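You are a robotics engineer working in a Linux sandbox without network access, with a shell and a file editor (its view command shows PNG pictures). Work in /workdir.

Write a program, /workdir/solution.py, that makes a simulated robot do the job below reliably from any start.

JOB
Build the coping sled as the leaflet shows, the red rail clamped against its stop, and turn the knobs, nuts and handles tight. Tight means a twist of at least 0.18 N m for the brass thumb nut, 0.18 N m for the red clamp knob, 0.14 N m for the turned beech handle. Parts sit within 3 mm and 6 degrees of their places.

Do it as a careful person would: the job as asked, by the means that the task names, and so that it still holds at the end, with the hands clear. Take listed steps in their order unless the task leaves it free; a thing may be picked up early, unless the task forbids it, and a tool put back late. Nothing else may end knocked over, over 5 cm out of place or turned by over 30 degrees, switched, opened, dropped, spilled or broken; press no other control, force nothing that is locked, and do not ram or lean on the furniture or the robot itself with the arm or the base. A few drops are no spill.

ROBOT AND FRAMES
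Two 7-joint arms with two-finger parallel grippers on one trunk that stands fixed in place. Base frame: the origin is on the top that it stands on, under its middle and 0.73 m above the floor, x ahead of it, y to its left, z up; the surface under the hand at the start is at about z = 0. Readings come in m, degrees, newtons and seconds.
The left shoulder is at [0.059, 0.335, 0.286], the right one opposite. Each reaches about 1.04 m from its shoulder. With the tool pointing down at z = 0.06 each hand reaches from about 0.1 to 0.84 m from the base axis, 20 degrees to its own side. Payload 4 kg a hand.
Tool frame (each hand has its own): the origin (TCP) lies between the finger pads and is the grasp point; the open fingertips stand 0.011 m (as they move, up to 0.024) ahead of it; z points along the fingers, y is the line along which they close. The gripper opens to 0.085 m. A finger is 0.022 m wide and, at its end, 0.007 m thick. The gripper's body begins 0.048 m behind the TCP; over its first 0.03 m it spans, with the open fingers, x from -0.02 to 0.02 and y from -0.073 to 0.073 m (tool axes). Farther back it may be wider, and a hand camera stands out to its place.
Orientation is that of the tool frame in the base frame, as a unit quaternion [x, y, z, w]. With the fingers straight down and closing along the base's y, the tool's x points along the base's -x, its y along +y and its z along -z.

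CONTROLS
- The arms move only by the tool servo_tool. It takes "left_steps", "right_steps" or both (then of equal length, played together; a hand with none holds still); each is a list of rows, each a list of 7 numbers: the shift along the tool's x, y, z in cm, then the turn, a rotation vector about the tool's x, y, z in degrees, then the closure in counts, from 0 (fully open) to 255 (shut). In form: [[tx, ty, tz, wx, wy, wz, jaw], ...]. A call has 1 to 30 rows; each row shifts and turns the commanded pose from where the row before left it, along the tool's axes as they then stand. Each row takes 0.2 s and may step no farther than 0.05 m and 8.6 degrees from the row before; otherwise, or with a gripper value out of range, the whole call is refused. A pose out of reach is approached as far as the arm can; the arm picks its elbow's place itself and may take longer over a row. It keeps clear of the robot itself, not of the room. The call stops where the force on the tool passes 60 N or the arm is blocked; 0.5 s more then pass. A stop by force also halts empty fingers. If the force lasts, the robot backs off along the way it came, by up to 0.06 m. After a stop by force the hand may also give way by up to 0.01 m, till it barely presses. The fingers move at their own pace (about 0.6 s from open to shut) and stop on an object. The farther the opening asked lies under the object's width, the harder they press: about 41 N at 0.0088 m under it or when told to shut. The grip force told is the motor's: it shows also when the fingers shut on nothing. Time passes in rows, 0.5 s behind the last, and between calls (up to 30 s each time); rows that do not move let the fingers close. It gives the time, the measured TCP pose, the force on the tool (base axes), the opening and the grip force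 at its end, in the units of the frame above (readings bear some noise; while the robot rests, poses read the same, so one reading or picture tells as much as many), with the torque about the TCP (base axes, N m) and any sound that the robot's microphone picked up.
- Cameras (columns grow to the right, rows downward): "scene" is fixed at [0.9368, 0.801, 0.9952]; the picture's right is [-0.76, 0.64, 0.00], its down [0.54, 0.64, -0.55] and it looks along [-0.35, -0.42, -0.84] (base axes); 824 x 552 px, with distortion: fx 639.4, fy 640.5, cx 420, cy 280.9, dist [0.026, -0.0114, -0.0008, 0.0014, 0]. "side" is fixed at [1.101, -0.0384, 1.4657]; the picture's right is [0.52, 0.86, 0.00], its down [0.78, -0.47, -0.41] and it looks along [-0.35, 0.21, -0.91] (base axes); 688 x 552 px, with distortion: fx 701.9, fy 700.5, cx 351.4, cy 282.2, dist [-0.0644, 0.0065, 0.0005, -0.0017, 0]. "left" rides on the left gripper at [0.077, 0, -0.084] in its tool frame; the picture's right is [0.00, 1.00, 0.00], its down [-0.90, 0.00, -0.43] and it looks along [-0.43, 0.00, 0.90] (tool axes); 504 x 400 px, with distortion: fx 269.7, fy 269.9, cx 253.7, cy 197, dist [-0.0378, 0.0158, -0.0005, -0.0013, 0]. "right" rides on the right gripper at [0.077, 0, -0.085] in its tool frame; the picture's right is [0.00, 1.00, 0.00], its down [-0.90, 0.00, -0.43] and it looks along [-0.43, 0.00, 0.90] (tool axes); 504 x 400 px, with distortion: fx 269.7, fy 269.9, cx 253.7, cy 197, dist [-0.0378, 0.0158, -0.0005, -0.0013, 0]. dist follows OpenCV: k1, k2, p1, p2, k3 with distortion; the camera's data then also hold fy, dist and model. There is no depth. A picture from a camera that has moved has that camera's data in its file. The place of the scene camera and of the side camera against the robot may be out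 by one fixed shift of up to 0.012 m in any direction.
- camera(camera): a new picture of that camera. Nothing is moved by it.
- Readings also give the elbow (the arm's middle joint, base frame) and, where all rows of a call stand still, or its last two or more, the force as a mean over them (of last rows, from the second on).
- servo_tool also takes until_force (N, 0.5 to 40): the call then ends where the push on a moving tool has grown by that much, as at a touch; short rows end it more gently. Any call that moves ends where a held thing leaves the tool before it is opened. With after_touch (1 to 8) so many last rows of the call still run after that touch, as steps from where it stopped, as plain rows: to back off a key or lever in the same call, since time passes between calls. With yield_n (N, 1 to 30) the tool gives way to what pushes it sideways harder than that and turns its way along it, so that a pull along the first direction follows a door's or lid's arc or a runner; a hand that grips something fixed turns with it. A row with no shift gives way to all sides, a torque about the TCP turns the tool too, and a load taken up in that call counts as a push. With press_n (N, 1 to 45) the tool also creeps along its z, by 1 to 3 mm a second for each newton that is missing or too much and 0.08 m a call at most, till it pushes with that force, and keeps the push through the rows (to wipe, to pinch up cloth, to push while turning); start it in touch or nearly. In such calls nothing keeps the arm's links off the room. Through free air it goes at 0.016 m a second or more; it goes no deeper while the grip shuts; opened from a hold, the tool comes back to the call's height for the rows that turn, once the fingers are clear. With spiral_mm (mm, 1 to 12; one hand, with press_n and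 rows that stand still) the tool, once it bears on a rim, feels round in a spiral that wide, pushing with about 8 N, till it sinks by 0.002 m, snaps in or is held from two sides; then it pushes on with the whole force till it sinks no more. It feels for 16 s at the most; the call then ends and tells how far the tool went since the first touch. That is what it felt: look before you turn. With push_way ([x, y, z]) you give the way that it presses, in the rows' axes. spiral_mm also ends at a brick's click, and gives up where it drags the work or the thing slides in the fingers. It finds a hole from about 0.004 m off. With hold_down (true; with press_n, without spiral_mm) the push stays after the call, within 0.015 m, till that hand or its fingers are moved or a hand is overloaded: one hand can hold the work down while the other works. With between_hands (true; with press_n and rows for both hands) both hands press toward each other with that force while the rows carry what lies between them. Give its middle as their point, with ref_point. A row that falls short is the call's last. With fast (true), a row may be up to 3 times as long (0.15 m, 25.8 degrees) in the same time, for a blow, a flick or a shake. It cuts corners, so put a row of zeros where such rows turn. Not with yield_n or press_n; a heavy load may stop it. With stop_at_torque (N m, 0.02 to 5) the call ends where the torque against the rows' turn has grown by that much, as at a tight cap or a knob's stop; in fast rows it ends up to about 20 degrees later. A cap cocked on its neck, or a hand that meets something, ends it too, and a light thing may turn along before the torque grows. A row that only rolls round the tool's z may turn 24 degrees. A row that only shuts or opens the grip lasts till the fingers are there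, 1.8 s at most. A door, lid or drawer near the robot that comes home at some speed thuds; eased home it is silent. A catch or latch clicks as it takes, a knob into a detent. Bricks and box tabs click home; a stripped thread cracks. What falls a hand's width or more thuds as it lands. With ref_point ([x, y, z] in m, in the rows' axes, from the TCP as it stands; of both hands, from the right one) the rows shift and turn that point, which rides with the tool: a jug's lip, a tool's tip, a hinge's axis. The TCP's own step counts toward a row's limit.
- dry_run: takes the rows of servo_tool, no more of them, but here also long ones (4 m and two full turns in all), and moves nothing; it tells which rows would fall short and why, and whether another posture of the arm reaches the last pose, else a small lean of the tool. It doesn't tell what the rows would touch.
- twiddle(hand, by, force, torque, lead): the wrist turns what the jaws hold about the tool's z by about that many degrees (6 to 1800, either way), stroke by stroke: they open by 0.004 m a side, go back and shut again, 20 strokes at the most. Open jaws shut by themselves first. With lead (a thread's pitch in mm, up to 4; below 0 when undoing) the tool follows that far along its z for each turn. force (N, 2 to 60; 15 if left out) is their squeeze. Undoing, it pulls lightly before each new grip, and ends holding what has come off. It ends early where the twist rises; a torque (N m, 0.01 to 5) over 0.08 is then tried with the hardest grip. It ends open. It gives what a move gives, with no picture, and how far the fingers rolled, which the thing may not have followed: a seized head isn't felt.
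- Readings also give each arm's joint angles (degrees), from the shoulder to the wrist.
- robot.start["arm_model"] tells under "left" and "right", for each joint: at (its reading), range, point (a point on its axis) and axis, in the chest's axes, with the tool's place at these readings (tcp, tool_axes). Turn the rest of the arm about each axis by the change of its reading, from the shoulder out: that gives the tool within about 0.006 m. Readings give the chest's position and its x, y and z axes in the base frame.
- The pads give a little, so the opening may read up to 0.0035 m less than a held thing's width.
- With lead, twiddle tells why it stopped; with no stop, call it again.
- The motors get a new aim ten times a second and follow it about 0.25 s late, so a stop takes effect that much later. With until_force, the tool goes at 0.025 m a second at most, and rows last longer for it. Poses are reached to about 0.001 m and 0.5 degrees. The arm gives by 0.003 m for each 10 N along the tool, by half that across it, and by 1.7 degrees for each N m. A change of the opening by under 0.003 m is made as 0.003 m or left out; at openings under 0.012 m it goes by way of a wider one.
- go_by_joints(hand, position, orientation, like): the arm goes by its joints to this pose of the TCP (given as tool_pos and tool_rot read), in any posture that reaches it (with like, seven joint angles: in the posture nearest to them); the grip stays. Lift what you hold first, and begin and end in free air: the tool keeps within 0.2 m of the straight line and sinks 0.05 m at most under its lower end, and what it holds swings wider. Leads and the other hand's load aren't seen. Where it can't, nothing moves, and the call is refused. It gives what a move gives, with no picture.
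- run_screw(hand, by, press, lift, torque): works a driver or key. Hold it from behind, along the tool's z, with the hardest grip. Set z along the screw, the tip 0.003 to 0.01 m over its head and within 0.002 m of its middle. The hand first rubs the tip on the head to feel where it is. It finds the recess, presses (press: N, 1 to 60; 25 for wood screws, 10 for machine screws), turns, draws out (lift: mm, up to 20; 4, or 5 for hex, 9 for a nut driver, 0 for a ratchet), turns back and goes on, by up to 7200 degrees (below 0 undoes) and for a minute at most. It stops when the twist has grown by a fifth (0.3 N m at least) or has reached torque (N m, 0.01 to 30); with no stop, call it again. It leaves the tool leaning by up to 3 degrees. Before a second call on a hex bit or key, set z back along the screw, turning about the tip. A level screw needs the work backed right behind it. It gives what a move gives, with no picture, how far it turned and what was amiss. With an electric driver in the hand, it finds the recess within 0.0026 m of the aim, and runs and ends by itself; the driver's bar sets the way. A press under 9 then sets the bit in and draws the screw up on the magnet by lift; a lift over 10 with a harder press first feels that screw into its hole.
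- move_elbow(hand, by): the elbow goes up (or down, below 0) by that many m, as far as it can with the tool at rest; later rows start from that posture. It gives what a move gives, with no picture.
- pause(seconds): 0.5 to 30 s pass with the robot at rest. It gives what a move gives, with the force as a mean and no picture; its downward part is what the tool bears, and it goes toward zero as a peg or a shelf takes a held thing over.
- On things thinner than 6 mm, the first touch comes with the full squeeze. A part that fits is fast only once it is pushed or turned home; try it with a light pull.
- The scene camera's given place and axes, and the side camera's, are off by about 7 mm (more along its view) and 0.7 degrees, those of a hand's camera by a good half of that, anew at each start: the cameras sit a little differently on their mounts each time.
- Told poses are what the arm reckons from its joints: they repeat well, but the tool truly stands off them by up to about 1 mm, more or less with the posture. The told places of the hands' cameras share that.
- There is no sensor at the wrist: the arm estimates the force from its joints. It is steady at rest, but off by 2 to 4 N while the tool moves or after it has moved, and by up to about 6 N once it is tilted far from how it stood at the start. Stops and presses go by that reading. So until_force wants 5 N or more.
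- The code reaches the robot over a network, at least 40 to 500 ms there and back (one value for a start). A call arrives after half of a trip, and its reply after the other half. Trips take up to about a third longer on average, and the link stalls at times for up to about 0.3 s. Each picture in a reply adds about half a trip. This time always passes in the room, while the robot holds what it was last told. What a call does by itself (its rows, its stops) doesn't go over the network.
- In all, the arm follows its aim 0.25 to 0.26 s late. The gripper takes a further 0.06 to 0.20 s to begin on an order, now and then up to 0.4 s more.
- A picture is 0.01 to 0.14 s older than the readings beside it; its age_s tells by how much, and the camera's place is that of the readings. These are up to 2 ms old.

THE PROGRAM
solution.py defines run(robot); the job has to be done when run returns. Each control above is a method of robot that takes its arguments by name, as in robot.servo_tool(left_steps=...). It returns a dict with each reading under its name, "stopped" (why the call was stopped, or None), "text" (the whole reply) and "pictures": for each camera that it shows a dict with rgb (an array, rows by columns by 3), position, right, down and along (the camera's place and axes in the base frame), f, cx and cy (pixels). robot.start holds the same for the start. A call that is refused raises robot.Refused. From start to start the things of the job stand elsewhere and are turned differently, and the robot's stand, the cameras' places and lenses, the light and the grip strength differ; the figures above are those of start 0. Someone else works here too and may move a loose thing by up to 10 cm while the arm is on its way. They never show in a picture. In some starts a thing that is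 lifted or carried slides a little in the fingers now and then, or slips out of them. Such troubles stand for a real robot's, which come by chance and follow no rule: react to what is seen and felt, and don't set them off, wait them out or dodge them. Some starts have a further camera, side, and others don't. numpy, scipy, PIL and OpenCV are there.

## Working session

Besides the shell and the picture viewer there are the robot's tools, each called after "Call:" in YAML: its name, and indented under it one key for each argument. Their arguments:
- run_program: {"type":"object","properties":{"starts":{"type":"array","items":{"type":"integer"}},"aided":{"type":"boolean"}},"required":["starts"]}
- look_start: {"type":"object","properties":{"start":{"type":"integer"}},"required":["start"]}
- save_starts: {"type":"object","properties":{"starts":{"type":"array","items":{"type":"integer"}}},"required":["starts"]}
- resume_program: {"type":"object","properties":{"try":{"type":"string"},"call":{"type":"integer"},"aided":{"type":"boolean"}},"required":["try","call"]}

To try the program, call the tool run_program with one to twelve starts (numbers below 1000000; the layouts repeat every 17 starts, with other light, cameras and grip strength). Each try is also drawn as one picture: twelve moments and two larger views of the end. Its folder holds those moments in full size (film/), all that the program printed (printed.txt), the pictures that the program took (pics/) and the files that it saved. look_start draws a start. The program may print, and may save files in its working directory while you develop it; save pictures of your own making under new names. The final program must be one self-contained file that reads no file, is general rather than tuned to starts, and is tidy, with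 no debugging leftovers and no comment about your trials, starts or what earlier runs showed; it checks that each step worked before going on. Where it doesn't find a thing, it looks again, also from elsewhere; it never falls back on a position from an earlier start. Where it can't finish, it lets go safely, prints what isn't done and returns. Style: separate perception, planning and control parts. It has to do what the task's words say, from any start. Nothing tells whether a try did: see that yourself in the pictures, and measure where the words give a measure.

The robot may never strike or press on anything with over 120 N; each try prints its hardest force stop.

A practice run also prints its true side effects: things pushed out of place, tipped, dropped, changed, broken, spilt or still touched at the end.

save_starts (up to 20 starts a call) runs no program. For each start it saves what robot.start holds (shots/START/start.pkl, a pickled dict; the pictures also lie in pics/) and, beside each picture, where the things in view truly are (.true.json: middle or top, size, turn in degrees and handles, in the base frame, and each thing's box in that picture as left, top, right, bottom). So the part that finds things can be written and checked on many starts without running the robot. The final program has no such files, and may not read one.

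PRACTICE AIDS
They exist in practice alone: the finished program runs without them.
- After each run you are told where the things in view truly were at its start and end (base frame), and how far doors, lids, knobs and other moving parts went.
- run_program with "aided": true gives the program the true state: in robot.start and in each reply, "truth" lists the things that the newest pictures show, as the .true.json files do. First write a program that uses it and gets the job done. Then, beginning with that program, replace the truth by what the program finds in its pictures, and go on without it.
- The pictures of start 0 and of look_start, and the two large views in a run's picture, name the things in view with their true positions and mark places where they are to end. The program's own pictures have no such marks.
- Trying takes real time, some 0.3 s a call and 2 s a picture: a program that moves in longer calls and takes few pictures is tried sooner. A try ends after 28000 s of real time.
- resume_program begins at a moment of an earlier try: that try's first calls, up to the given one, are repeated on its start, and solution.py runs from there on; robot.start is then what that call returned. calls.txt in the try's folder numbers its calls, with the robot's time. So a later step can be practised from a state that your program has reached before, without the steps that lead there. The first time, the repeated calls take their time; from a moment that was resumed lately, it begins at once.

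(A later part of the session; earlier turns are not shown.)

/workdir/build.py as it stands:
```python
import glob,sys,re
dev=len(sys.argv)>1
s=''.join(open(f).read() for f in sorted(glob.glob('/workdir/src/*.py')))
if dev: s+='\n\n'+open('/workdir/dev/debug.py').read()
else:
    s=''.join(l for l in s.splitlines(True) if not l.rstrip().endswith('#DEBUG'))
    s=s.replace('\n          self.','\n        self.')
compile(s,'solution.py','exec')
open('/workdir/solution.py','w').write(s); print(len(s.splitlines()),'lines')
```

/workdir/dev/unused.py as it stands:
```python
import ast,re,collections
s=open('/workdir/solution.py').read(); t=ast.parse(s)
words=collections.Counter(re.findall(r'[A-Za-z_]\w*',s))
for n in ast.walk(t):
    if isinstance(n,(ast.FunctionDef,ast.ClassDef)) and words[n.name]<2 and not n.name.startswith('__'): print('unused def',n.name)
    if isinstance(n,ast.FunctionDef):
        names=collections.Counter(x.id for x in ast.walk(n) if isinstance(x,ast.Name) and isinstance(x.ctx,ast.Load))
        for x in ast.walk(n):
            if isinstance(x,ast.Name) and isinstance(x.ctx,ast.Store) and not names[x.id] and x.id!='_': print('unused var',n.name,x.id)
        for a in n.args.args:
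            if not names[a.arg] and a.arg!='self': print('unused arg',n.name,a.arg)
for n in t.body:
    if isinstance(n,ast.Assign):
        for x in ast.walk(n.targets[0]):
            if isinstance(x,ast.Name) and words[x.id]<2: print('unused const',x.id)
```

```bash
cd /workdir; for s in 47 1 6 12; do echo "== $s"; grep -n "SHORT\|rail\|knob\|tight\|MISHAP\|looked round\|NO PLAN" runs/025_start$s/log.txt | grep -v "^[0-9]*:   w[0-9]" | cut -c1-210; done
```

```text
== 47
25:   MISHAP the fence isn't gripped
31:   looked round [ 0.585 -0.048  0.014] missing {}
72:STEP 3 rail clock 231.8 real 336 cpu 35
73:  t=232 move rail [ 0.472 -0.149  0.019] tilt 0 sc 0.78 left c1.1 tilts 0/0 w36 gaps 8/4 drop 0 -> place
85:   left rail seen True 0.83 caught False misses [0.9 0.9 0.3]
153:STEP 9 knob clock 460.6 real 644 cpu 43
154:  t=461 move knob [0.545 0.597 0.022] tilt 0 sc 0.71 left c0.1 tilts 0/0 w37 gaps 8/4 drop 0 -> place
164:   rail sights [(0.71, [0.3, 0.3, 0.1]), (0.71, [0.3, 0.3, 0.1]), (0.53, [0.3, 4.2, 0.1]), (0.53, [0.3, 5.7, 0.1])]
165:   rail gap 0.3
179:   tight with -38 deg to go, above 0.6
183:   left knob seen True 0.55 caught False misses [ 0.5 -0.3  0.8]
184:STEP 10 knob clock 604.5 real 982 cpu 46
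185:  t=604 move knob [0.737 0.598 0.019] tilt 88 sc 0.52 left c7.1 tilts 17/15 w42 gaps 8/4 drop 0 -> rest 90 [0.602 0.659 0.019]
198:   looked round [0.602 0.659 0.019] missing {}
199:  t=658 move knob [0.602 0.659 0.019] tilt 90 sc 0.53 left c3.6 tilts 45/45 w42 gaps 8/4 drop 0 -> rest 0 [0.602 0.659 0.013]
208:  t=701 move knob [0.603 0.658 0.013] tilt 0 sc 0.65 left c0.1 tilts 0/0 w37 gaps 8/4 drop 0 -> place
231:   tight with -38 deg to go, above -0.2
235:   left knob seen True 0.65 caught False misses [0.2 0.4 0.8]
242:   final rail kept [0.9 0.9 0.3] seen (np.float64(0.77), array([0.4, 0.5, 0.5]))
248:   final knob kept [ 0.5 -0.3  0.8] seen (np.float64(0.68), array([0.2, 0.2, 1. ]))
249:   final knob kept [0.2 0.4 0.8] seen (np.float64(0.68), array([0.2, 0.3, 0.7]))
== 1
59:STEP 3 rail clock 197.1 real 297 cpu 36
60:  t=197 move rail [ 0.478 -0.157  0.019] tilt 0 sc 0.87 left c1.1 tilts 0/0 w36 gaps 8/4 drop 0 -> place
72:   left rail seen True 0.81 caught False misses [1.4 0.7 0.3]
73:   SHORT 2.0
143:STEP 9 knob clock 437.2 real 616 cpu 45
144:  t=437 move knob [0.584 0.576 0.022] tilt 0 sc 0.72 left c0.1 tilts 0/0 w37 gaps 8/4 drop 0 -> place
154:   rail sights [(0.56, [-0.1, 0.3, 0.0]), (0.73, [-0.1, 2.2, 0.1]), (0.73, [-0.1, 2.2, 0.1]), (0.53, [-0.1, 5.1, 0.0])]
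155:   rail gap 2.2
159:   left knob seen True 0.54 caught True misses [0.8 5.7 0.3]
165:   looked round [0.531 0.147 0.065] missing {}
166:  t=512 move rail [0.501 0.187 0.024] tilt 0 sc 0.81 left c1.8 tilts 0/0 w36 gaps 4/4 drop 0 -> place
173:   left rail seen True 0.76 caught False misses [0.3 0.2 0.4]
179:   looked round [0.503 0.186 0.024] missing {}
180:  t=564 move knob [0.53  0.148 0.067] tilt 0 sc 0.71 left c0.1 tilts 0/0 w37 gaps 8/4 drop 0 -> place
197:   tight with 10 deg to go, above -0.2
201:   left knob seen True 0.66 caught False misses [ 0.4 -0.1  1.1]
202:STEP 10 knob clock 688.5 real 1066 cpu 51
203:  t=688 move knob [0.664 0.576 0.022] tilt 0 sc 0.71 left c0.1 tilts 0/0 w37 gaps 8/4 drop 0 -> place
227:   tight with -34 deg to go, above 0.5
231:   left knob seen True 0.58 caught False misses [ 0.1 -0.5  0.8]
243:   final rail kept [ 0.2 -0.9  0.4] seen (np.float64(0.81), array([0.1, 0. , 0.4]))
244:   final knob kept [ 0.4 -0.1  1.1] seen (np.float64(0.7), array([ 0.2, -0.1,  1.1]))
245:   final knob kept [ 0.1 -0.5  0.8] seen (np.float64(0.68), array([ 0.1, -0.2,  1. ]))
== 6
42:   MISHAP the fence slipped out
47:   looked round [0.587 0.183 0.088] missing {}
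74:STEP 3 rail clock 223.2 real 328 cpu 42
75:  t=223 move rail [ 0.56  -0.121  0.019] tilt 0 sc 0.84 left c1.5 tilts 0/0 w36 gaps 8/4 drop 0 -> place
87:   left rail seen True 0.82 caught False misses [0.4 0.6 0.4]
88:   SHORT 3.5
119:   looked round [ 0.552 -0.059  0.016] missing {}
126:   MISHAP the peg slipped out
131:   looked round [ 0.533 -0.07   0.126] missing {}
144:   looked round [ 0.552 -0.059  0.016] missing {}
163:   looked round [0.575 0.288 0.026] missing {}
182:   looked round [0.508 0.196 0.029] missing {}
183:  t=554 move rail [0.543 0.229 0.023] tilt 0 sc 0.66 left c1.5 tilts 0/0 w36 gaps 4/4 drop 0 -> place
190:   left rail seen True 0.79 caught False misses [0.4 0.1 0.4]
194:   looked round [0.543 0.226 0.024] missing {}
221:STEP 9 knob clock 658.5 real 908 cpu 65
222:  t=658 move knob [0.682 0.585 0.022] tilt 0 sc 0.74 left c0.3 tilts 0/0 w37 gaps 8/4 drop 0 -> place
231:   rail sights [(0.79, [-0.1, -0.0, 0.0]), (0.79, [-0.1, -0.0, 0.0]), (0.62, [-0.1, 4.0, 0.0]), (0.61, [-0.1, 6.1, 0.0])]
232:   rail gap -0.0
246:   tight with -37 deg to go, above 0.7
250:   left knob seen True 0.61 caught False misses [0.3 0.2 1. ]
251:STEP 10 knob clock 793.2 real 1150 cpu 66
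252:  t=793 move knob [0.615 0.645 0.019] tilt 89 sc 0.60 left c6.7 tilts 1/0 w42 gaps 8/4 drop 0 -> rest 90 [0.6   0.661 0.019]
264:   looked round [0.6   0.661 0.019] missing {}
265:  t=840 move knob [0.6   0.662 0.019] tilt 90 sc 0.59 left c3.7 tilts 45/45 w42 gaps 8/4 drop 0 -> rest 0 [0.6   0.661 0.013]
273:  t=878 move knob [0.601 0.661 0.013] tilt 0 sc 0.68 left c0.1 tilts 0/0 w37 gaps 8/4 drop 0 -> place
296:   tight with -35 deg to go, above 0.4
300:   left knob seen True 0.57 caught False misses [0.5 0.2 0.7]
311:   final rail kept [ 0.4 -0.9  0. ] seen (np.float64(0.78), array([0.2, 0.3, 0.1]))
314:   final knob kept [0.3 0.2 1. ] seen (np.float64(0.75), array([ 0.2, -0. ,  0.8]))
315:   final knob kept [0.5 0.2 0.7] seen (np.float64(0.72), array([0.2, 0.1, 0.6]))
== 12
54:   MISHAP the backer slipped out
59:   looked round [ 0.621 -0.178  0.124] missing {}
81:STEP 3 rail clock 248.4 real 347 cpu 37
82:  t=248 move rail [ 0.496 -0.177  0.019] tilt 0 sc 0.76 left c1.3 tilts 0/0 w36 gaps 8/4 drop 0 -> place
93:   left rail seen True 0.75 caught False misses [1.7 1.6 1.9]
94:   SHORT 2.2
112:   looked round [0.583 0.196 0.026] missing {}
113:  t=320 move rail [0.552 0.171 0.023] tilt 0 sc 0.82 left c1.3 tilts 0/0 w36 gaps 4/4 drop 0 -> place
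119:   left rail seen True 0.81 caught False misses [0.2 0.1 0.1]
176:STEP 9 knob clock 484.6 real 683 cpu 57
177:  t=485 move knob [0.644 0.585 0.022] tilt 0 sc 0.72 left c0.1 tilts 0/0 w37 gaps 8/4 drop 0 -> place
187:   rail sights [(0.79, [0.2, -0.0, 0.0]), (0.79, [0.2, 0.2, 0.0]), (0.79, [0.2, 0.3, 0.0]), (0.58, [0.2, 5.9, 0.0])]
188:   rail gap 0.3
202:   tight with -34 deg to go, above 0.7
206:   left knob seen True 0.64 caught False misses [0.3 0.  1. ]
207:STEP 10 knob clock 620.2 real 972 cpu 60
208:  t=620 move knob [0.573 0.655 0.013] tilt 180 sc 0.67 left c9.0 tilts 45/45 w42 gaps 8/4 drop 0 -> rest 90 [0.576 0.656 0.019]
220:   looked round [0.576 0.656 0.019] missing {}
221:  t=674 move knob [0.574 0.655 0.019] tilt 90 sc 0.58 left c3.7 tilts 45/45 w42 gaps 8/4 drop 0 -> rest 0 [0.576 0.656 0.013]
231:  t=708 move knob [0.576 0.656 0.013] tilt 0 sc 0.67 left c0.1 tilts 0/0 w37 gaps 8/4 drop 0 -> place
255:   tight with -34 deg to go, above 0.0
259:   left knob seen True 0.59 caught False misses [ 0.1 -0.6  1.2]
267:   final rail kept [0.2 0.1 0.1] seen (np.float64(0.75), array([0.3, 0.2, 0.1]))
272:   final knob kept [0.3 0.  1. ] seen (np.float64(0.72), array([0.1, 0.2, 0.8]))
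273:   final knob kept [ 0.1 -0.6  1.2] seen (np.float64(0.7), array([0.2, 0.1, 1.1]))
```

```bash
cd /workdir; awk '/STEP 9/,/STEP 10/' runs/025_start1/log.txt | cut -c1-200
```

```text
STEP 9 knob clock 437.2 real 616 cpu 45
  t=437 move knob [0.584 0.576 0.022] tilt 0 sc 0.72 left c0.1 tilts 0/0 w37 gaps 8/4 drop 0 -> place
   fly left rows 16 z 0.114 miss 1.7 0.3 j [ 73. -30.  66.  15.]
   w037 base 0.55/8 [ 0.3 -0.3  0. ] [-0.  -0.  -0.3] slack [-0.4 -0.3 -0.1] | knob 0.70 [ 0.3 -0.7 -0. ] [ 0.4 -0.8  0.5]
   gripped w 38.1/37.1 F 21.5 off [-0.  -0.   0.1]
   fly left rows 11 z 0.129 miss 1.2 0.4 j [ 90. -20.  56.  10.]
   w038 base 0.69/185 [-0.2  0.   0. ] [0.  0.  0.3] slack [-0.5 -0.7  0. ] | held 0.55 [-0.2  0.1 -0.1] [0.  0.4 0. ]
   w039 base 0.66/159 [ 0.  -0.1 -0. ] [-0.  0.  0.] slack [-0.4 -0.8 -0.4] | held 0.60 [-0.   0.  -0.1] [-0.   0.3  0. ]
   aim miss [ 0.74 -0.63] [-0.31 -0.12  0.03]
   in: above 6.7 (depth 6.9 travel 9.4) side [0.4 0.3] F [ 2.6 -0.8 -2.3]
   >> left hand out of reach, approached as far as the arm can: row 1
   rail sights [(0.56, [-0.1, 0.3, 0.0]), (0.73, [-0.1, 2.2, 0.1]), (0.73, [-0.1, 2.2, 0.1]), (0.53, [-0.1, 5.1, 0.0])]
   rail gap 2.2
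   >> left hand out of reach, approached as far as the arm can: row 1
   fly left rows 2 z 0.115 miss 0.7 0.2 j [  90.  -18.   55. -111.]
   w043 base 0.65/137 [ 0.1 -0.1 -0. ] [-0. -0. -0.] slack [-0.1 -0.3 -0.4] | knob 0.54 [ 0.5 -0.1 -0.3] [-0.5 -0.7  0.3]
   left knob seen True 0.54 caught True misses [0.8 5.7 0.3]
   fly left rows 13 z 0.240 miss 1.8 0.4 j [72. -6. 75. 10.]
   fly right rows 16 z 0.237 miss 2.5 0.2 j [30. -6. 89. 43.]
   fly right rows 12 z 0.170 miss 0.5 0.2 j [ 34. -16.  88. -39.]
   fly right rows 12 z 0.170 miss 0.6 0.5 j [  48.  -28.   83. -119.]
   fly right rows 34 z 0.170 miss 0.6 0.3 j [ 25.  10.  91. 134.]
   looked round [0.531 0.147 0.065] missing {}
  t=512 move rail [0.501 0.187 0.024] tilt 0 sc 0.81 left c1.8 tilts 0/0 w36 gaps 4/4 drop 0 -> place
   fly right rows 25 z 0.240 miss 3.0 0.5 j [ 91. -17.  69.  16.]
   fly left rows 12 z 0.240 miss 2.0 0.3 j [ 83.   0.  56. -16.]
   w048 base 0.77/200 [-0.4 -0.4 -0. ] [-0.  -0.  -0.1] slack [-0.4 -0.8 -0.4] | rail 0.78 [-0.4 -0.8  0. ] [-0.1  0.1 -0. ]
   gripped w 36.1/36.1 F 21.8 off [-0.5  0.4 -0. ]
   fly left rows 2 z 0.114 miss 0.8 0.0 j [ 82.  -0.  56. -16.]
   w049 base 0.78/191 [ 0.1 -0.  -0. ] [-0.  0.  0.] slack [-0.3 -0.7 -0.2] | rail 0.76 [0.3 0.  1.1] [-0.1  0.1  0.4]
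   left rail seen True 0.76 caught False misses [0.3 0.2 0.4]
   fly left rows 12 z 0.240 miss 1.7 0.3 j [72. -6. 75. 10.]
   fly right rows 17 z 0.241 miss 3.0 0.4 j [29. -6. 89. 38.]
   fly right rows 12 z 0.170 miss 1.1 0.2 j [ 28. -18.  90. -43.]
   fly right rows 12 z 0.171 miss 0.4 0.1 j [  46.  -28.   84. -124.]
   fly right rows 34 z 0.170 miss 0.7 0.2 j [ 28.  10.  90. 129.]
   looked round [0.503 0.186 0.024] missing {}
  t=564 move knob [0.53  0.148 0.067] tilt 0 sc 0.71 left c0.1 tilts 0/0 w37 gaps 8/4 drop 0 -> place
   fly right rows 25 z 0.240 miss 0.8 0.2 j [ 90. -18.  70.  17.]
   fly left rows 13 z 0.240 miss 1.8 0.2 j [91.  4. 51. -9.]
   w054 base 0.67/166 [-0.2 -0.4 -0. ] [ 0.  -0.  -0.1] slack [-0.6 -0.2 -0.3] | knob 0.61 [-0.3 -0.6  0. ] [ 0.  -0.8  0.4]
   gripped w 38.1/37.1 F 21.6 off [-0.2  0.5  0.5]
   screw from j7 -8.8 above 7.2 to go 2081
   stroke t=585.9 to go 1961 above 6.9 side [-0.3 -0.3] F [-1.6 -0.7  8.4] Tz 0.1 j7 74.1 w 0.0381 elbow z 0.53 stop False
   stroke t=595.4 to go 1721 above 5.9 side [0.7 0.5] F [-2.7  0.8  9.9] Tz 0.02 j7 69.4 w 0.0381 elbow z 0.50 stop False
   stroke t=604.9 to go 1480 above 4.8 side [0.4 0.3] F [-1.4  1.6  9.5] Tz 0.08 j7 75.2 w 0.0381 elbow z 0.53 stop False
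   stroke t=614.5 to go 1241 above 4.2 side [0.7 0.6] F [0.1 0.3 8.4] Tz 0.11 j7 69.5 w 0.0381 elbow z 0.50 stop False
   stroke t=623.9 to go 1001 above 3.1 side [0.5 0.1] F [-1.7  0.8  9. ] Tz 0.06 j7 75.5 w 0.0381 elbow z 0.54 stop False
   stroke t=633.6 to go 760 above 2.4 side [0.7 0.4] F [-2.   1.2  9.3] Tz 0.05 j7 71.6 w 0.0381 elbow z 0.52 stop False
   stroke t=645.9 to go 520 above 1.6 side [0.6 0.1] F [-2.1  2.7  8.8] Tz 0.04 j7 74.5 w 0.0381 elbow z 0.53 stop False
   stroke t=655.5 to go 280 above 0.7 side [ 0.2 -0.1] F [-3.4  1.7  9.6] Tz 0.1 j7 75.6 w 0.0381 elbow z 0.54 stop False
   stroke t=667.0 to go 41 above -0.1 side [0.8 0.3] F [-0.4  2.2  9.5] Tz 0.1 j7 70.8 w 0.0381 elbow z 0.51 stop False
   twists [0.07 0.03 0.06 0.2  0.35 0.37 0.44 0.56] idle 0.09 ev 1.28 [-2.5  0.2  9.9]
   stroke t=681.3 to go 10 above -0.2 side [ 0.4 -0.3] F [-2.5  0.2  9.9] Tz 0.65 j7 -57.1 w 0.0384 elbow z 0.55 stop False
   tight with 10 deg to go, above -0.2
   >> left hand out of reach, approached as far as the arm can: row 1
   fly left rows 2 z 0.114 miss 0.3 0.2 j [ 91. -21.  54. -76.]
   w055 base 0.64/124 [ 0.9 -0.2 -0. ] [0. 0. 0.] slack [ 0.2 -0.1 -0.1] | knob 0.66 [0.6 0.3 0.1] [ 1.3 -0.3  0.5]
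   left knob seen True 0.66 caught False misses [ 0.4 -0.1  1.1]
STEP 10 knob clock 688.5 real 1066 cpu 51
```

```bash
cd /workdir; echo '{"print":0,"stop":99,"limit":3000}' > dev/cfg.json; python3 build.py; awk 'length>120' solution.py; python3 dev/unused.py; grep -n "dbg\|CFG\|open(\|DEBUG" solution.py | grep -v "\.open(\|def open\|reopen(" ; python3 -m pyflakes solution.py 2>&1 | head; diff data/solution_clean_v1.py solution.py; cp solution.py data/solution_clean_v2.py
```

```text
2330 lines
python3.13: No module named pyflakes
588,589c588,589
<     def threads(self, on_base):
<         """Whether a part in this pose sits on the place's threaded stud, at any height."""
---
>     def guides(self, on_base):
>         """Whether a part in this pose sits on the place's thread, at any height, or lies in its channel."""
590a591,592
>         if self.slide:
>             return aside < 12 and abs(above) < 3 and turned < 3
607a610
> FIRST_CLAMP = next(place for place in LEAFLET if place.name == "knob")
871a875,879
> def lying_flat(part):
>     """The prior of a part that may have slid on level ground."""
>     return near(part.pose, (0.2, 0.2, 3), (0.004, 0.004, 0.0002))
> 
> 
1301c1309
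<         """A part that lies in this place, or sits on its thread, and isn't yet taken as built in."""
---
>         """A part that lies in this place, or on its thread or in its channel, and isn't yet taken as built in."""
1303c1311,1319
<         return next((part for part, pose in parts if place.seats(pose) or place.threads(pose)), None)
---
>         return next((part for part, pose in parts if place.seats(pose) or place.guides(pose)), None)
> 
>     def build_in(self, part, place):
>         part.place, part.on_base = place, self.on_base(part)
> 
>     def reopen(self, part, gap):
>         """Takes a part that stands off its stop as no longer built in."""
>         part.on_base, part.place = part.place.pose.shifted(gap * NORTH), None
>         part.pose = self.base.pose @ part.on_base
1416a1433,1442
>     def gap_to_stop(self, part, views):
>         """How far new views show a built-in part to stand off its stop."""
>         self.follow(views, 0.04)
>         home, others = self.base.pose @ part.place.pose, neighbours(part, self.things)
>         guesses = [part.at(home @ Pose(t=gap * MM * NORTH)) for gap in (0, 2, 4, 6)]
>         sights = [fit(guess, views, others, lying_flat(guess), (4, 3, 2, 1.5)) for guess in guesses]
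>         for seen in sights:
>             judge(seen, views, others)
>         return home.local(max(sights, key=lambda seen: seen.score).pose.t)[1]
> 
1563a1590
>     span: float = 0.055  # how far from its middle the part may be gripped
1599c1626
< def grips(name, across, lean):
---
> def grips(name, across, lean, span):
1609c1636
<     step, count = (0.006, min(int(right / 0.006), 9)) if right > 0.015 else (0.0025, 5)
---
>     step, count = (0.006, int(min(right, span) / 0.006)) if right > 0.015 else (0.0025, 5)
1673c1700
<         width, tools, costs = grips(thing.name, across, lean)
---
>         width, tools, costs = grips(thing.name, across, lean, goal.span)
1762,1763c1789,1791
<     """The move that takes hold of a part on its thread, to screw it on from there."""
<     goal = Goal(alike(part.kind, part.pose), place=place, base=scene.base.pose)
---
>     """The move that takes hold of a part on its thread or in its channel, to drive it home from there."""
>     poses = alike(part.kind, part.pose)
>     goal = Goal(poses[poses.tilt < 90], place=place, base=scene.base.pose, span=0.08)
1765c1793
<     return move and replace(move, start=move.end)
---
>     return move and replace(move, start=move.end, take_gap=move.leave_gap if place.slide else move.take_gap)
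1976a2005
> RAIL_PLAY = 0.0012  # how far off its stop the rail may be clamped
1985c2014
<         self.tightened = set()  # places
---
>         self.driven_home = set()  # the places whose parts have been tightened or pushed up to their stop
2144a2174,2197
>     def rolled(self, move):
>         """How far the hand has rolled from where it set the held part on its thread."""
>         return wrap(heading(self.seat(move).R.T @ self.arms[move.hand].pose.R[:, 0]))
> 
>     def start_clamping(self, move):
>         """Starts the first knob on its thread, which can jolt the base, and looks at the rail from three sides.
>         Tightens the knob if the rail is still against its stop; else leaves it loose and reopens the rail's place."""
>         arm, place, rail = self.arms[move.hand], move.goal.place, self.scene.named("rail")[0]
>         arm.lift_elbow(0.05)
>         arm.stroke(STROKE / 2, place.pitch * MM)
>         turns, views = place.turns - self.rolled(move) / 360, [arm.look()]
>         for rise, roll in ((LEAN, 0), (0, -STROKE / 2)):
>             arm.regrip(rise, 60 * round((self.rolled(move) - roll) / 60), move.width)
>             views.append(arm.look())
>         gap = self.scene.gap_to_stop(rail, views)
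>         if gap < RAIL_PLAY:
>             self.screw(move, turns)
>             self.leave_in_place(move)
>         else:
>             print("The rail has left its stop and has to be pushed back.")
>             self.leave_in_place(move)
>             self.driven_home.discard(rail.place)
>             self.scene.reopen(rail, gap)
> 
2149,2151c2202,2203
<         arm.lift_elbow(0.05)
<         start, low, idle = arm.pose, self.seat(move).t[2], [arm.twist]
<         to_go, rolled, resists, signs = 360 * turns, 0, False, 0
---
>         low, idle = self.seat(move).t[2], [arm.twist]
>         to_go, rolled, resists, signs = 360 * turns, self.rolled(move), False, 0
2156c2208
<             turned = wrap(heading(start.R.T @ arm.pose.R[:, 0])) - rolled
---
>             turned = self.rolled(move) - rolled
2159c2211
<                 self.tightened.add(place)
---
>                 self.driven_home.add(place)
2169c2221
<             self.tightened.add(place)
---
>             self.driven_home.add(place)
2176c2228
<         caught = place not in self.tightened if place.pitch else left.t[2] - place.pose.t[2] > move.drop + 0.002
---
>         caught = place not in self.driven_home if place.pitch else left.t[2] - place.pose.t[2] > move.drop + 0.002
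2183a2236,2246
>     def drive_home(self, move, height):
>         """Screws the held part down by a height (mm) or pushes it up to its stop, as its place asks, and lets go."""
>         arm, place = self.arms[move.hand], move.goal.place
>         if place.pitch:
>             arm.lift_elbow(0.05)
>             self.screw(move, np.clip(height / place.pitch, 0, place.turns))
>         if place.slide:
>             arm.glide(raised(self.seat(move, -1.6), arm.pose.t[2]).shifted(0.0005 * UP))
>             self.driven_home.add(place)
>         self.leave_in_place(move)
> 
2187,2188c2250,2252
<         if part and place.seats(scene.on_base(part)) and (place in self.tightened or not place.pitch):
<             part.place, part.on_base = place, scene.on_base(part)
---
>         seated = part and place.seats(scene.on_base(part))
>         if seated and (place in self.driven_home or not (place.pitch or place.slide)):
>             scene.build_in(part, place)
2190c2254
<         self.tightened.discard(place)
---
>         self.driven_home.discard(place)
2191a2256,2259
>         if part and place.slide and not move:
>             print(f"Not sure: the {part.name} may be off its stop, and there is no room to take hold of it.")
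>             scene.build_in(part, place)
>             return True
2194d2261
<         arm = self.arms[move.hand]
2199,2207c2266,2269
<         elif part or self.insert(move):
<             if place.pitch:
<                 left = place.misses(scene.on_base(part))[1] / place.pitch if part else place.turns
<                 self.screw(move, np.clip(left, 0, place.turns))
<             if place.slide:
<                 arm.glide(raised(self.seat(move, -1.6), arm.pose.t[2]).shifted(0.0005 * UP))
<             self.leave_in_place(move)
<         else:
<             arm.load.failed_by += (arm.hand,)
---
>         elif part:
>             self.drive_home(move, place.misses(scene.on_base(part))[1])
>         elif not self.insert(move):
>             self.arms[move.hand].load.failed_by += (move.hand,)
2208a2271,2274
>         elif place is FIRST_CLAMP:
>             self.start_clamping(move)
>         else:
>             self.drive_home(move, place.travel)
```

Call:
run_program:
  starts: [50,51,52,53,54,55,56,57]

```text
start 50: the program ran to its end; ended at 1876 s after 988 calls; force stops 0; side effects: none; picture: runs/026_start50/film.png
truly, at the start (base frame, m): sled base middle [0.529, 0.221, 0.037], turned 87.0 degrees; amber visor middle [0.537, -0.175, 0.023], turned 179.0 degrees; red trial rail middle [0.474, -0.097, 0.02], turned 89.0 degrees; pine backer block middle [0.671, -0.107, 0.02], turned 100.0 degrees; clamp bar middle [0.523, 0.422, 0.015], turned 158.0 degrees; walnut fence block middle [0.7, 0.039, 0.014], turned -31.0 degrees; yellow locking peg middle [0.4, -0.038, 0.031], turned 89.0 degrees; black collar middle [0.51, 0.518, 0.014], turned 107.0 degrees; visor pillar middle [0.404, 0.69, 0.008], turned 0.0 degrees; nylon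 washer middle [0.67, 0.5, 0.02], turned 90.0 degrees; walnut fence block middle [0.588, 0.002, 0.015], turned 43.0 degrees; yellow locking peg middle [0.495, 0.036, 0.031], turned -140.0 degrees; black collar middle [0.536, 0.58, 0.014], turned -55.0 degrees; visor pillar middle [0.424, 0.438, 0.029], turned -119.0 degrees; nylon washer middle [0.61, 0.5, 0.02], turned 90.0 degrees; brass thumb nut middle [0.674, 0.593, 0.017], turned -173.0 degrees
truly, at the end (base frame, m): sled base middle [0.523, 0.218, 0.037], turned 94.0 degrees; amber visor middle [0.458, 0.213, 0.057], turned 94.0 degrees; red trial rail middle [0.516, 0.217, 0.024], turned 94.0 degrees; pine backer block middle [0.477, 0.253, 0.024], turned 94.0 degrees; clamp bar middle [0.543, 0.22, 0.041], turned 94.0 degrees; walnut fence block middle [0.561, 0.26, 0.019], turned -86.0 degrees; yellow locking peg middle [0.456, 0.252, 0.027], turned 86.0 degrees; black collar middle [0.546, 0.181, 0.03], turned 16.0 degrees; visor pillar middle [0.448, 0.328, 0.033], turned -138.0 degrees; nylon washer middle [0.466, 0.099, 0.063], turned 44.0 degrees; walnut fence block middle [0.567, 0.182, 0.019], turned 95.0 degrees; yellow locking peg middle [0.498, 0.255, 0.027], turned -94.0 degrees; black collar middle [0.54, 0.258, 0.03], turned 155.0 degrees; visor pillar middle [0.466, 0.099, 0.033], turned -162.0 degrees; nylon washer middle [0.449, 0.327, 0.063], turned 74.0 degrees; brass thumb nut middle [0.448, 0.328, 0.074], turned 119.0 degrees
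Looking again: something is in the way of the fence.
Looking again: the backer slipped out.
Looking again: the rail slipped out.
The sled is built.

start 51: the program ran to its end; ended at 1504 s after 769 calls; force stops 0; side effects: none; picture: runs/026_start51/film.png
truly, at the start (base frame, m): sled base middle [0.565, 0.226, 0.037], turned 176.0 degrees; amber visor middle [0.563, -0.251, 0.023], turned -174.0 degrees; red trial rail middle [0.49, -0.182, 0.02], turned 96.0 degrees; pine backer block middle [0.64, -0.154, 0.02], turned -88.0 degrees; clamp bar middle [0.514, 0.393, 0.015], turned 16.0 degrees; walnut fence block middle [0.656, -0.012, 0.014], turned 167.0 degrees; yellow locking peg middle [0.451, -0.077, 0.032], turned -86.0 degrees; black collar middle [0.687, 0.384, 0.014], turned 89.0 degrees; visor pillar middle [0.424, 0.548, 0.029], turned -170.0 degrees; nylon washer middle [0.688, 0.444, 0.02], turned 89.0 degrees; walnut fence block middle [0.541, -0.088, 0.015], turned 96.0 degrees; yellow locking peg middle [0.55, -0.042, 0.031], turned 175.0 degrees; black collar middle [0.426, 0.392, 0.014], turned 80.0 degrees; visor pillar middle [0.707, 0.629, 0.008], turned 1.0 degrees; nylon washer middle [0.628, 0.445, 0.02], turned 89.0 degrees; brass thumb nut middle [0.627, 0.482, 0.017], turned -5.0 degrees
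truly, at the end (base frame, m): sled base middle [0.571, 0.232, 0.037], turned 177.0 degrees; amber visor middle [0.567, 0.166, 0.057], turned -3.0 degrees; red trial rail middle [0.57, 0.226, 0.024], turned -4.0 degrees; pine backer block middle [0.53, 0.191, 0.024], turned -3.0 degrees; clamp bar middle [0.573, 0.252, 0.041], turned -3.0 degrees; walnut fence block middle [0.612, 0.27, 0.019], turned 176.0 degrees; yellow locking peg middle [0.529, 0.17, 0.027], turned -45.0 degrees; black collar middle [0.61, 0.249, 0.03], turned 76.0 degrees; visor pillar middle [0.682, 0.159, 0.033], turned 141.0 degrees; nylon washer middle [0.682, 0.159, 0.063], turned 60.0 degrees; walnut fence block middle [0.535, 0.275, 0.019], turned 176.0 degrees; yellow locking peg middle [0.532, 0.212, 0.027], turned -163.0 degrees; black collar middle [0.534, 0.253, 0.03], turned 35.0 degrees; visor pillar middle [0.452, 0.172, 0.033], turned -72.0 degrees; nylon washer middle [0.452, 0.173, 0.063], turned 11.0 degrees; brass thumb nut middle [0.452, 0.173, 0.074], turned -105.0 degrees
Looking again: the handle or the base isn't where it was.
The sled is built.

start 52: the program ran to its end; ended at 1784 s after 1032 calls; force stops 0; side effects: none; picture: runs/026_start52/film.png
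truly, at the start (base frame, m): sled base middle [0.51, 0.187, 0.037], turned 91.0 degrees; amber visor middle [0.542, -0.235, 0.023], turned 179.0 degrees; red trial rail middle [0.479, -0.156, 0.02], turned 89.0 degrees; pine backer block middle [0.661, -0.169, 0.02], turned -78.0 degrees; clamp bar middle [0.465, 0.387, 0.015], turned -180.0 degrees; walnut fence block middle [0.685, -0.089, 0.015], turned -66.0 degrees; yellow locking peg middle [0.386, -0.11, 0.012], turned -88.0 degrees; black collar middle [0.711, 0.566, 0.011], turned -89.0 degrees; visor pillar middle [0.594, 0.397, 0.029], turned -33.0 degrees; nylon washer middle [0.67, 0.45, 0.02], turned 90.0 degrees; walnut fence block middle [0.557, -0.034, 0.015], turned -1.0 degrees; yellow locking peg middle [0.481, -0.055, 0.031], turned 98.0 degrees; black collar middle [0.502, 0.549, 0.014], turned -169.0 degrees; visor pillar middle [0.552, 0.395, 0.029], turned -64.0 degrees; nylon washer middle [0.61, 0.45, 0.02], turned 90.0 degrees; brass thumb nut middle [0.715, 0.477, 0.01], turned -169.0 degrees
truly, at the end (base frame, m): sled base middle [0.507, 0.188, 0.037], turned 90.0 degrees; amber visor middle [0.441, 0.187, 0.057], turned -90.0 degrees; red trial rail middle [0.501, 0.188, 0.024], turned 90.0 degrees; pine backer block middle [0.463, 0.226, 0.024], turned -90.0 degrees; clamp bar middle [0.527, 0.188, 0.041], turned 90.0 degrees; walnut fence block middle [0.548, 0.227, 0.019], turned -89.0 degrees; yellow locking peg middle [0.443, 0.226, 0.027], turned 81.0 degrees; black collar middle [0.527, 0.227, 0.03], turned 137.0 degrees; visor pillar middle [0.442, 0.073, 0.033], turned -68.0 degrees; nylon washer middle [0.442, 0.073, 0.063], turned 52.0 degrees; walnut fence block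 middle [0.548, 0.15, 0.019], turned 90.0 degrees; yellow locking peg middle [0.485, 0.226, 0.027], turned 136.0 degrees; black collar middle [0.527, 0.15, 0.03], turned 54.0 degrees; visor pillar middle [0.44, 0.303, 0.033], turned -67.0 degrees; nylon washer middle [0.441, 0.302, 0.063], turned 82.0 degrees; brass thumb nut middle [0.44, 0.303, 0.074], turned -130.0 degrees
Not sure: a nut has had all its turns, but doesn't feel tight.
Looking again: the handle or the base isn't where it was.
The sled is built.

start 53: the program ran to its end; ended at 2693 s after 1360 calls; force stops 0; side effects: none; picture: runs/026_start53/film.png
truly, at the start (base frame, m): sled base middle [0.547, 0.17, 0.037], turned 172.0 degrees; amber visor middle [0.547, -0.238, 0.023], turned 177.0 degrees; red trial rail middle [0.487, -0.158, 0.02], turned 87.0 degrees; pine backer block middle [0.693, -0.137, 0.02], turned 116.0 degrees; clamp bar middle [0.443, 0.365, 0.015], turned 5.0 degrees; walnut fence block middle [0.689, -0.043, 0.015], turned -4.0 degrees; yellow locking peg middle [0.486, -0.084, 0.031], turned -34.0 degrees; black collar middle [0.6, 0.375, 0.014], turned -48.0 degrees; visor pillar middle [0.558, 0.411, 0.029], turned -172.0 degrees; nylon washer middle [0.663, 0.455, 0.02], turned 92.0 degrees; walnut fence block middle [0.409, -0.046, 0.015], turned 172.0 degrees; yellow locking peg middle [0.601, -0.119, 0.031], turned 91.0 degrees; black collar middle [0.715, 0.451, 0.005], turned 3.0 degrees; visor pillar middle [0.554, 0.521, 0.029], turned -107.0 degrees; nylon washer middle [0.603, 0.453, 0.02], turned 92.0 degrees; brass thumb nut middle [0.661, 0.515, 0.017], turned 92.0 degrees
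truly, at the end (base frame, m): sled base middle [0.55, 0.17, 0.037], turned 172.0 degrees; amber visor middle [0.542, 0.104, 0.057], turned 172.0 degrees; red trial rail middle [0.548, 0.164, 0.024], turned -8.0 degrees; pine backer block middle [0.506, 0.132, 0.024], turned 172.0 degrees; clamp bar middle [0.552, 0.19, 0.041], turned -8.0 degrees; walnut fence block middle [0.517, 0.216, 0.019], turned -8.0 degrees; yellow locking peg middle [0.509, 0.153, 0.027], turned -18.0 degrees; black collar middle [0.59, 0.185, 0.03], turned -113.0 degrees; visor pillar middle [0.428, 0.12, 0.033], turned 154.0 degrees; nylon washer middle [0.655, 0.089, 0.063], turned 54.0 degrees; walnut fence block middle [0.593, 0.205, 0.019], turned 172.0 degrees; yellow locking peg middle [0.503, 0.112, 0.027], turned 104.0 degrees; black collar middle [0.514, 0.195, 0.03], turned -11.0 degrees; visor pillar middle [0.655, 0.089, 0.033], turned -148.0 degrees; nylon washer middle [0.427, 0.12, 0.063], turned 58.0 degrees; brass thumb nut middle [0.655, 0.089, 0.074], turned 10.0 degrees
Looking again: the knob isn't gripped.
Looking again: the nut slipped out.
Looking again: the handle slipped out.
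Looking again: the handle slipped out.
Looking again: the handle or the base isn't where it was.
Looking again: the handle or the base isn't where it was.
Looking again: the handle or the base isn't where it was.
Looking again: the handle or the base isn't where it was.
Looking again: the handle or the base isn't where it was.
Looking again: the handle or the base isn't where it was.
Looking again: the handle or the base isn't where it was.
Looking again: the handle or the base isn't where it was.
Looking again: the handle or the base isn't where it was.
Looking again: the handle or the base isn't where it was.
Looking again: the handle or the base isn't where it was.
Looking again: the handle or the base isn't where it was.
Looking again: the handle or the base isn't where it was.
Looking again: the handle or the base isn't where it was.
Looking again: the handle or the base isn't where it was.
Looking again: the handle or the base isn't where it was.
Looking again: the handle or the base isn't where it was.
Looking again: the handle or the base isn't where it was.
Looking again: the handle or the base isn't where it was.
Looking again: the handle or the base isn't where it was.
Looking again: the handle or the base isn't where it was.
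Looking again: the handle or the base isn't where it was.
Looking again: the handle or the base isn't where it was.
Looking again: the handle or the base isn't where it was.
Looking again: the handle or the base isn't where it was.
Not built in: handle.

start 54: the program ran to its end; ended at 1715 s after 837 calls; force stops 0; side effects: none; picture: runs/026_start54/film.png
truly, at the start (base frame, m): sled base middle [0.57, 0.19, 0.037], turned -16.0 degrees; amber visor middle [0.571, -0.243, 0.023], turned -178.0 degrees; red trial rail middle [0.503, -0.169, 0.02], turned 92.0 degrees; pine backer block middle [0.667, -0.162, 0.02], turned 92.0 degrees; clamp bar middle [0.451, 0.379, 0.015], turned -179.0 degrees; walnut fence block middle [0.677, -0.01, 0.012], turned -86.0 degrees; yellow locking peg middle [0.402, -0.065, 0.022], turned -174.0 degrees; black collar middle [0.496, 0.451, 0.014], turned -49.0 degrees; visor pillar middle [0.409, 0.417, 0.029], turned 136.0 degrees; nylon washer middle [0.656, 0.444, 0.02], turned 91.0 degrees; walnut fence block middle [0.545, -0.054, 0.015], turned -160.0 degrees; yellow locking peg middle [0.593, 0.064, 0.007], turned -178.0 degrees; black collar middle [0.555, 0.415, 0.014], turned 172.0 degrees; visor pillar middle [0.447, 0.42, 0.029], turned -31.0 degrees; nylon washer middle [0.596, 0.444, 0.02], turned 91.0 degrees; brass thumb nut middle [0.663, 0.49, 0.017], turned 135.0 degrees
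truly, at the end (base frame, m): sled base middle [0.571, 0.192, 0.037], turned -24.0 degrees; amber visor middle [0.597, 0.253, 0.057], turned 156.0 degrees; red trial rail middle [0.573, 0.198, 0.024], turned 156.0 degrees; pine backer block middle [0.623, 0.216, 0.024], turned -25.0 degrees; clamp bar middle [0.563, 0.174, 0.041], turned 156.0 degrees; walnut fence block middle [0.589, 0.139, 0.019], turned -24.0 degrees; yellow locking peg middle [0.614, 0.197, 0.027], turned -149.0 degrees; black collar middle [0.527, 0.189, 0.03], turned -92.0 degrees; visor pillar middle [0.492, 0.299, 0.033], turned 106.0 degrees; nylon washer middle [0.703, 0.206, 0.063], turned 69.0 degrees; walnut fence block middle [0.519, 0.17, 0.019], turned 156.0 degrees; yellow locking peg middle [0.632, 0.235, 0.027], turned -123.0 degrees; black collar middle [0.597, 0.158, 0.03], turned 104.0 degrees; visor pillar middle [0.702, 0.206, 0.033], turned 14.0 degrees; nylon washer middle [0.493, 0.299, 0.063], turned 67.0 degrees; brass thumb nut middle [0.702, 0.206, 0.074], turned 133.0 degrees
Looking again: the handle or the base isn't where it was.
The sled is built.

start 55: the program ran to its end; ended at 1493 s after 781 calls; force stops 0; side effects: none; picture: runs/026_start55/film.png
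truly, at the start (base frame, m): sled base middle [0.49, 0.174, 0.037], turned 93.0 degrees; amber visor middle [0.546, -0.215, 0.023], turned 180.0 degrees; red trial rail middle [0.481, -0.138, 0.02], turned 90.0 degrees; pine backer block middle [0.656, -0.158, 0.02], turned -89.0 degrees; clamp bar middle [0.464, 0.411, 0.015], turned -167.0 degrees; walnut fence block middle [0.692, -0.084, 0.015], turned 70.0 degrees; yellow locking peg middle [0.479, -0.062, 0.031], turned -8.0 degrees; black collar middle [0.548, 0.519, 0.014], turned -97.0 degrees; visor pillar middle [0.416, 0.509, 0.029], turned 30.0 degrees; nylon washer middle [0.677, 0.48, 0.02], turned 86.0 degrees; walnut fence block middle [0.542, -0.05, 0.015], turned 90.0 degrees; yellow locking peg middle [0.683, 0.003, 0.031], turned -165.0 degrees; black collar middle [0.575, 0.423, 0.014], turned -129.0 degrees; visor pillar middle [0.417, 0.559, 0.029], turned 145.0 degrees; nylon washer middle [0.617, 0.484, 0.02], turned 86.0 degrees; brass thumb nut middle [0.697, 0.54, 0.017], turned 69.0 degrees
truly, at the end (base frame, m): sled base middle [0.489, 0.173, 0.037], turned 92.0 degrees; amber visor middle [0.424, 0.171, 0.057], turned -88.0 degrees; red trial rail middle [0.483, 0.173, 0.024], turned 92.0 degrees; pine backer block middle [0.445, 0.211, 0.024], turned -88.0 degrees; clamp bar middle [0.51, 0.174, 0.041], turned 92.0 degrees; walnut fence block middle [0.529, 0.213, 0.019], turned 92.0 degrees; yellow locking peg middle [0.466, 0.211, 0.027], turned 23.0 degrees; black collar middle [0.508, 0.212, 0.03], turned -3.0 degrees; visor pillar middle [0.428, 0.056, 0.033], turned -46.0 degrees; nylon washer middle [0.427, 0.056, 0.063], turned 24.0 degrees; walnut fence block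 middle [0.532, 0.137, 0.019], turned 92.0 degrees; yellow locking peg middle [0.424, 0.21, 0.027], turned -128.0 degrees; black collar middle [0.511, 0.135, 0.03], turned 150.0 degrees; visor pillar middle [0.419, 0.286, 0.033], turned -113.0 degrees; nylon washer middle [0.419, 0.285, 0.063], turned 57.0 degrees; brass thumb nut middle [0.419, 0.286, 0.074], turned 6.0 degrees
Looking again: the pillar slipped out.
Looking again: the handle or the base isn't where it was.
The sled is built.

start 56: the program ran to its end; ended at 1553 s after 818 calls; force stops 0; side effects: none; picture: runs/026_start56/film.png
truly, at the start (base frame, m): sled base middle [0.565, 0.161, 0.037], turned 176.0 degrees; amber visor middle [0.56, -0.219, 0.023], turned -174.0 degrees; red trial rail middle [0.488, -0.149, 0.02], turned 96.0 degrees; pine backer block middle [0.652, -0.133, 0.02], turned 96.0 degrees; clamp bar middle [0.464, 0.403, 0.015], turned -85.0 degrees; walnut fence block middle [0.507, 0.005, 0.013], turned -84.0 degrees; yellow locking peg middle [0.531, -0.042, 0.031], turned 51.0 degrees; black collar middle [0.538, 0.523, 0.014], turned 110.0 degrees; visor pillar middle [0.525, 0.358, 0.029], turned -31.0 degrees; nylon washer middle [0.688, 0.452, 0.02], turned 93.0 degrees; walnut fence block middle [0.661, -0.002, 0.015], turned 171.0 degrees; yellow locking peg middle [0.458, -0.075, 0.031], turned -175.0 degrees; black collar middle [0.455, 0.548, 0.014], turned -63.0 degrees; visor pillar middle [0.651, 0.399, 0.029], turned 178.0 degrees; nylon washer middle [0.628, 0.449, 0.02], turned 93.0 degrees; brass thumb nut middle [0.685, 0.512, 0.017], turned 93.0 degrees
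truly, at the end (base frame, m): sled base middle [0.57, 0.16, 0.037], turned 175.0 degrees; amber visor middle [0.564, 0.095, 0.057], turned 175.0 degrees; red trial rail middle [0.569, 0.154, 0.024], turned -5.0 degrees; pine backer block middle [0.528, 0.121, 0.024], turned 176.0 degrees; clamp bar middle [0.571, 0.18, 0.041], turned 175.0 degrees; walnut fence block middle [0.534, 0.204, 0.019], turned -4.0 degrees; yellow locking peg middle [0.53, 0.141, 0.027], turned 76.0 degrees; black collar middle [0.61, 0.177, 0.03], turned 38.0 degrees; visor pillar middle [0.679, 0.084, 0.033], turned -56.0 degrees; nylon washer middle [0.679, 0.084, 0.063], turned 59.0 degrees; walnut fence block middle [0.612, 0.197, 0.019], turned -5.0 degrees; yellow locking peg middle [0.526, 0.099, 0.027], turned -158.0 degrees; black collar middle [0.533, 0.183, 0.03], turned -20.0 degrees; visor pillar middle [0.45, 0.104, 0.033], turned 131.0 degrees; nylon washer middle [0.449, 0.103, 0.063], turned 38.0 degrees; brass thumb nut middle [0.449, 0.104, 0.074], turned 10.0 degrees
The sled is built.

start 57: the program ran to its end; ended at 2186 s after 1035 calls; force stops 0; side effects: none; picture: runs/026_start57/film.png
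truly, at the start (base frame, m): sled base middle [0.543, 0.22, 0.037], turned 6.0 degrees; amber visor middle [0.549, -0.218, 0.023], turned 179.0 degrees; red trial rail middle [0.56, -0.121, 0.02], turned -108.0 degrees; pine backer block middle [0.692, -0.13, 0.02], turned 171.0 degrees; clamp bar middle [0.465, 0.387, 0.015], turned 180.0 degrees; walnut fence block middle [0.645, -0.027, 0.015], turned -62.0 degrees; yellow locking peg middle [0.461, 0.031, 0.007], turned 7.0 degrees; black collar middle [0.715, 0.402, 0.005], turned 59.0 degrees; visor pillar middle [0.497, 0.554, 0.029], turned 104.0 degrees; nylon washer middle [0.67, 0.45, 0.02], turned 90.0 degrees; walnut fence block middle [0.544, -0.018, 0.015], turned 144.0 degrees; yellow locking peg middle [0.481, -0.046, 0.031], turned -46.0 degrees; black collar middle [0.482, 0.518, 0.014], turned 13.0 degrees; visor pillar middle [0.731, 0.346, 0.008], turned 62.0 degrees; nylon washer middle [0.61, 0.45, 0.02], turned 90.0 degrees; brass thumb nut middle [0.715, 0.521, 0.011], turned 38.0 degrees
truly, at the end (base frame, m): sled base middle [0.542, 0.221, 0.037], turned 5.0 degrees; amber visor middle [0.537, 0.287, 0.057], turned -175.0 degrees; red trial rail middle [0.541, 0.227, 0.024], turned 5.0 degrees; pine backer block middle [0.576, 0.267, 0.024], turned -176.0 degrees; clamp bar middle [0.543, 0.201, 0.041], turned -175.0 degrees; walnut fence block middle [0.584, 0.183, 0.019], turned 5.0 degrees; yellow locking peg middle [0.575, 0.288, 0.027], turned -25.0 degrees; black collar middle [0.581, 0.204, 0.03], turned 44.0 degrees; visor pillar middle [0.422, 0.276, 0.033], turned 72.0 degrees; nylon washer middle [0.65, 0.296, 0.063], turned 57.0 degrees; walnut fence block middle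 [0.507, 0.176, 0.019], turned 5.0 degrees; yellow locking peg middle [0.578, 0.246, 0.027], turned -20.0 degrees; black collar middle [0.505, 0.198, 0.03], turned -48.0 degrees; visor pillar middle [0.65, 0.296, 0.033], turned 118.0 degrees; nylon washer middle [0.422, 0.276, 0.063], turned 64.0 degrees; brass thumb nut middle [0.65, 0.297, 0.074], turned -161.0 degrees
Looking again: the fence slipped out.
Looking again: the fence slipped out.
Looking again: the visor slipped out.
Looking again: the handle slipped out.
The sled is built.
```

```bash
cd /workdir; grep -c "handle or the base" runs/02[12]_*/printed.txt; ls runs/026_start53/pics/*.png | wc -l; ls runs/026_start53/pics/*.png | sed 's/.*\///' | sort -n | tail -190 | tr '\n' ' '
```

```text
runs/021_start34/printed.txt:0
runs/021_start35/printed.txt:0
runs/021_start38/printed.txt:1
runs/021_start41/printed.txt:0
runs/022_start42/printed.txt:0
runs/022_start43/printed.txt:0
runs/022_start44/printed.txt:1
runs/022_start45/printed.txt:1
runs/022_start46/printed.txt:0
runs/022_start47/printed.txt:0
runs/022_start48/printed.txt:0
runs/022_start49/printed.txt:0
382
938_left.png 940_left.png 942_left.png 944_left.png 954_left.png 961_left.png 963_left.png 973_left.png 976_left.png 1000_left.png 1003_right.png 1005_right.png 1008_right.png 1011_right.png 1013_right.png 1015_right.png 1017_right.png 1019_right.png 1021_right.png 1023_right.png 1026_left.png 1028_left.png 1031_left.png 1035_left.png 1037_left.png 1039_left.png 1041_left.png 1043_left.png 1045_left.png 1047_left.png 1049_left.png 1051_left.png 1053_left.png 1056_right.png 1058_right.png 1060_right.png 1062_right.png 1065_right.png 1067_right.png 1069_right.png 1071_right.png 1073_right.png 1076_left.png 1078_left.png 1080_left.png 1083_left.png 1085_left.png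 1087_left.png 1089_left.png 1091_left.png 1093_left.png 1095_left.png 1097_left.png 1099_left.png 1101_left.png 1103_left.png 1112_left.png 1119_left.png 1121_left.png 1123_left.png 1126_left.png 1128_left.png 1130_left.png 1133_left.png 1135_left.png 1137_left.png 1139_left.png 1141_left.png 1145_left.png 1147_left.png 1149_left.png 1151_left.png 1153_left.png 1156_left.png 1158_left.png 1160_left.png 1162_left.png 1164_left.png 1168_left.png 1170_left.png 1172_left.png 1175_left.png 1177_left.png 1180_left.png 1182_left.png 1184_left.png 1186_left.png 1188_left.png 1192_left.png 1194_left.png 1196_left.png 1198_left.png 1200_left.png 1203_left.png 1205_left.png 1207_left.png 1209_left.png 1211_left.png 1214_left.png 1216_left.png 1218_left.png 1221_left.png 1223_left.png 1227_left.png 1229_left.png 1231_left.png 1233_left.png 1235_left.png 1238_left.png 1240_left.png 1242_left.png 1244_left.png 1246_left.png 1249_left.png 1251_left.png 1253_left.png 1255_left.png 1257_left.png 1261_left.png 1263_left.png 1265_left.png 1268_left.png 1270_left.png 1273_left.png 1275_left.png 1277_left.png 1279_left.png 1281_left.png 1284_left.png 1286_left.png 1288_left.png 1290_left.png 1292_left.png 1296_left.png 1298_left.png 1300_left.png 1302_left.png 1304_left.png 1307_left.png 1309_left.png 1311_left.png 1313_left.png 1316_left.png 1319_left.png 1321_left.png 1323_left.png 1325_left.png 1327_left.png 1331_left.png 1333_left.png 1335_left.png 1337_left.png 1339_left.png 1342_left.png 1344_left.png 1346_left.png 1348_left.png 1350_left.png 1354_left.png 1356_left.png 1358_left.png 1360_left.png 1362_left.png 1366_left.png 1368_left.png 1370_left.png 1372_left.png 1374_left.png 1377_left.png 1379_left.png 1381_left.png 1383_left.png 1385_left.png 1389_left.png 1391_left.png 1393_left.png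 1395_left.png 1397_left.png 1400_left.png 1402_left.png 1404_left.png 1406_left.png 1408_left.png 1412_left.png 1414_left.png 1416_left.png 1418_left.png 1422_left.png 1424_left.png 1426_left.png 
```

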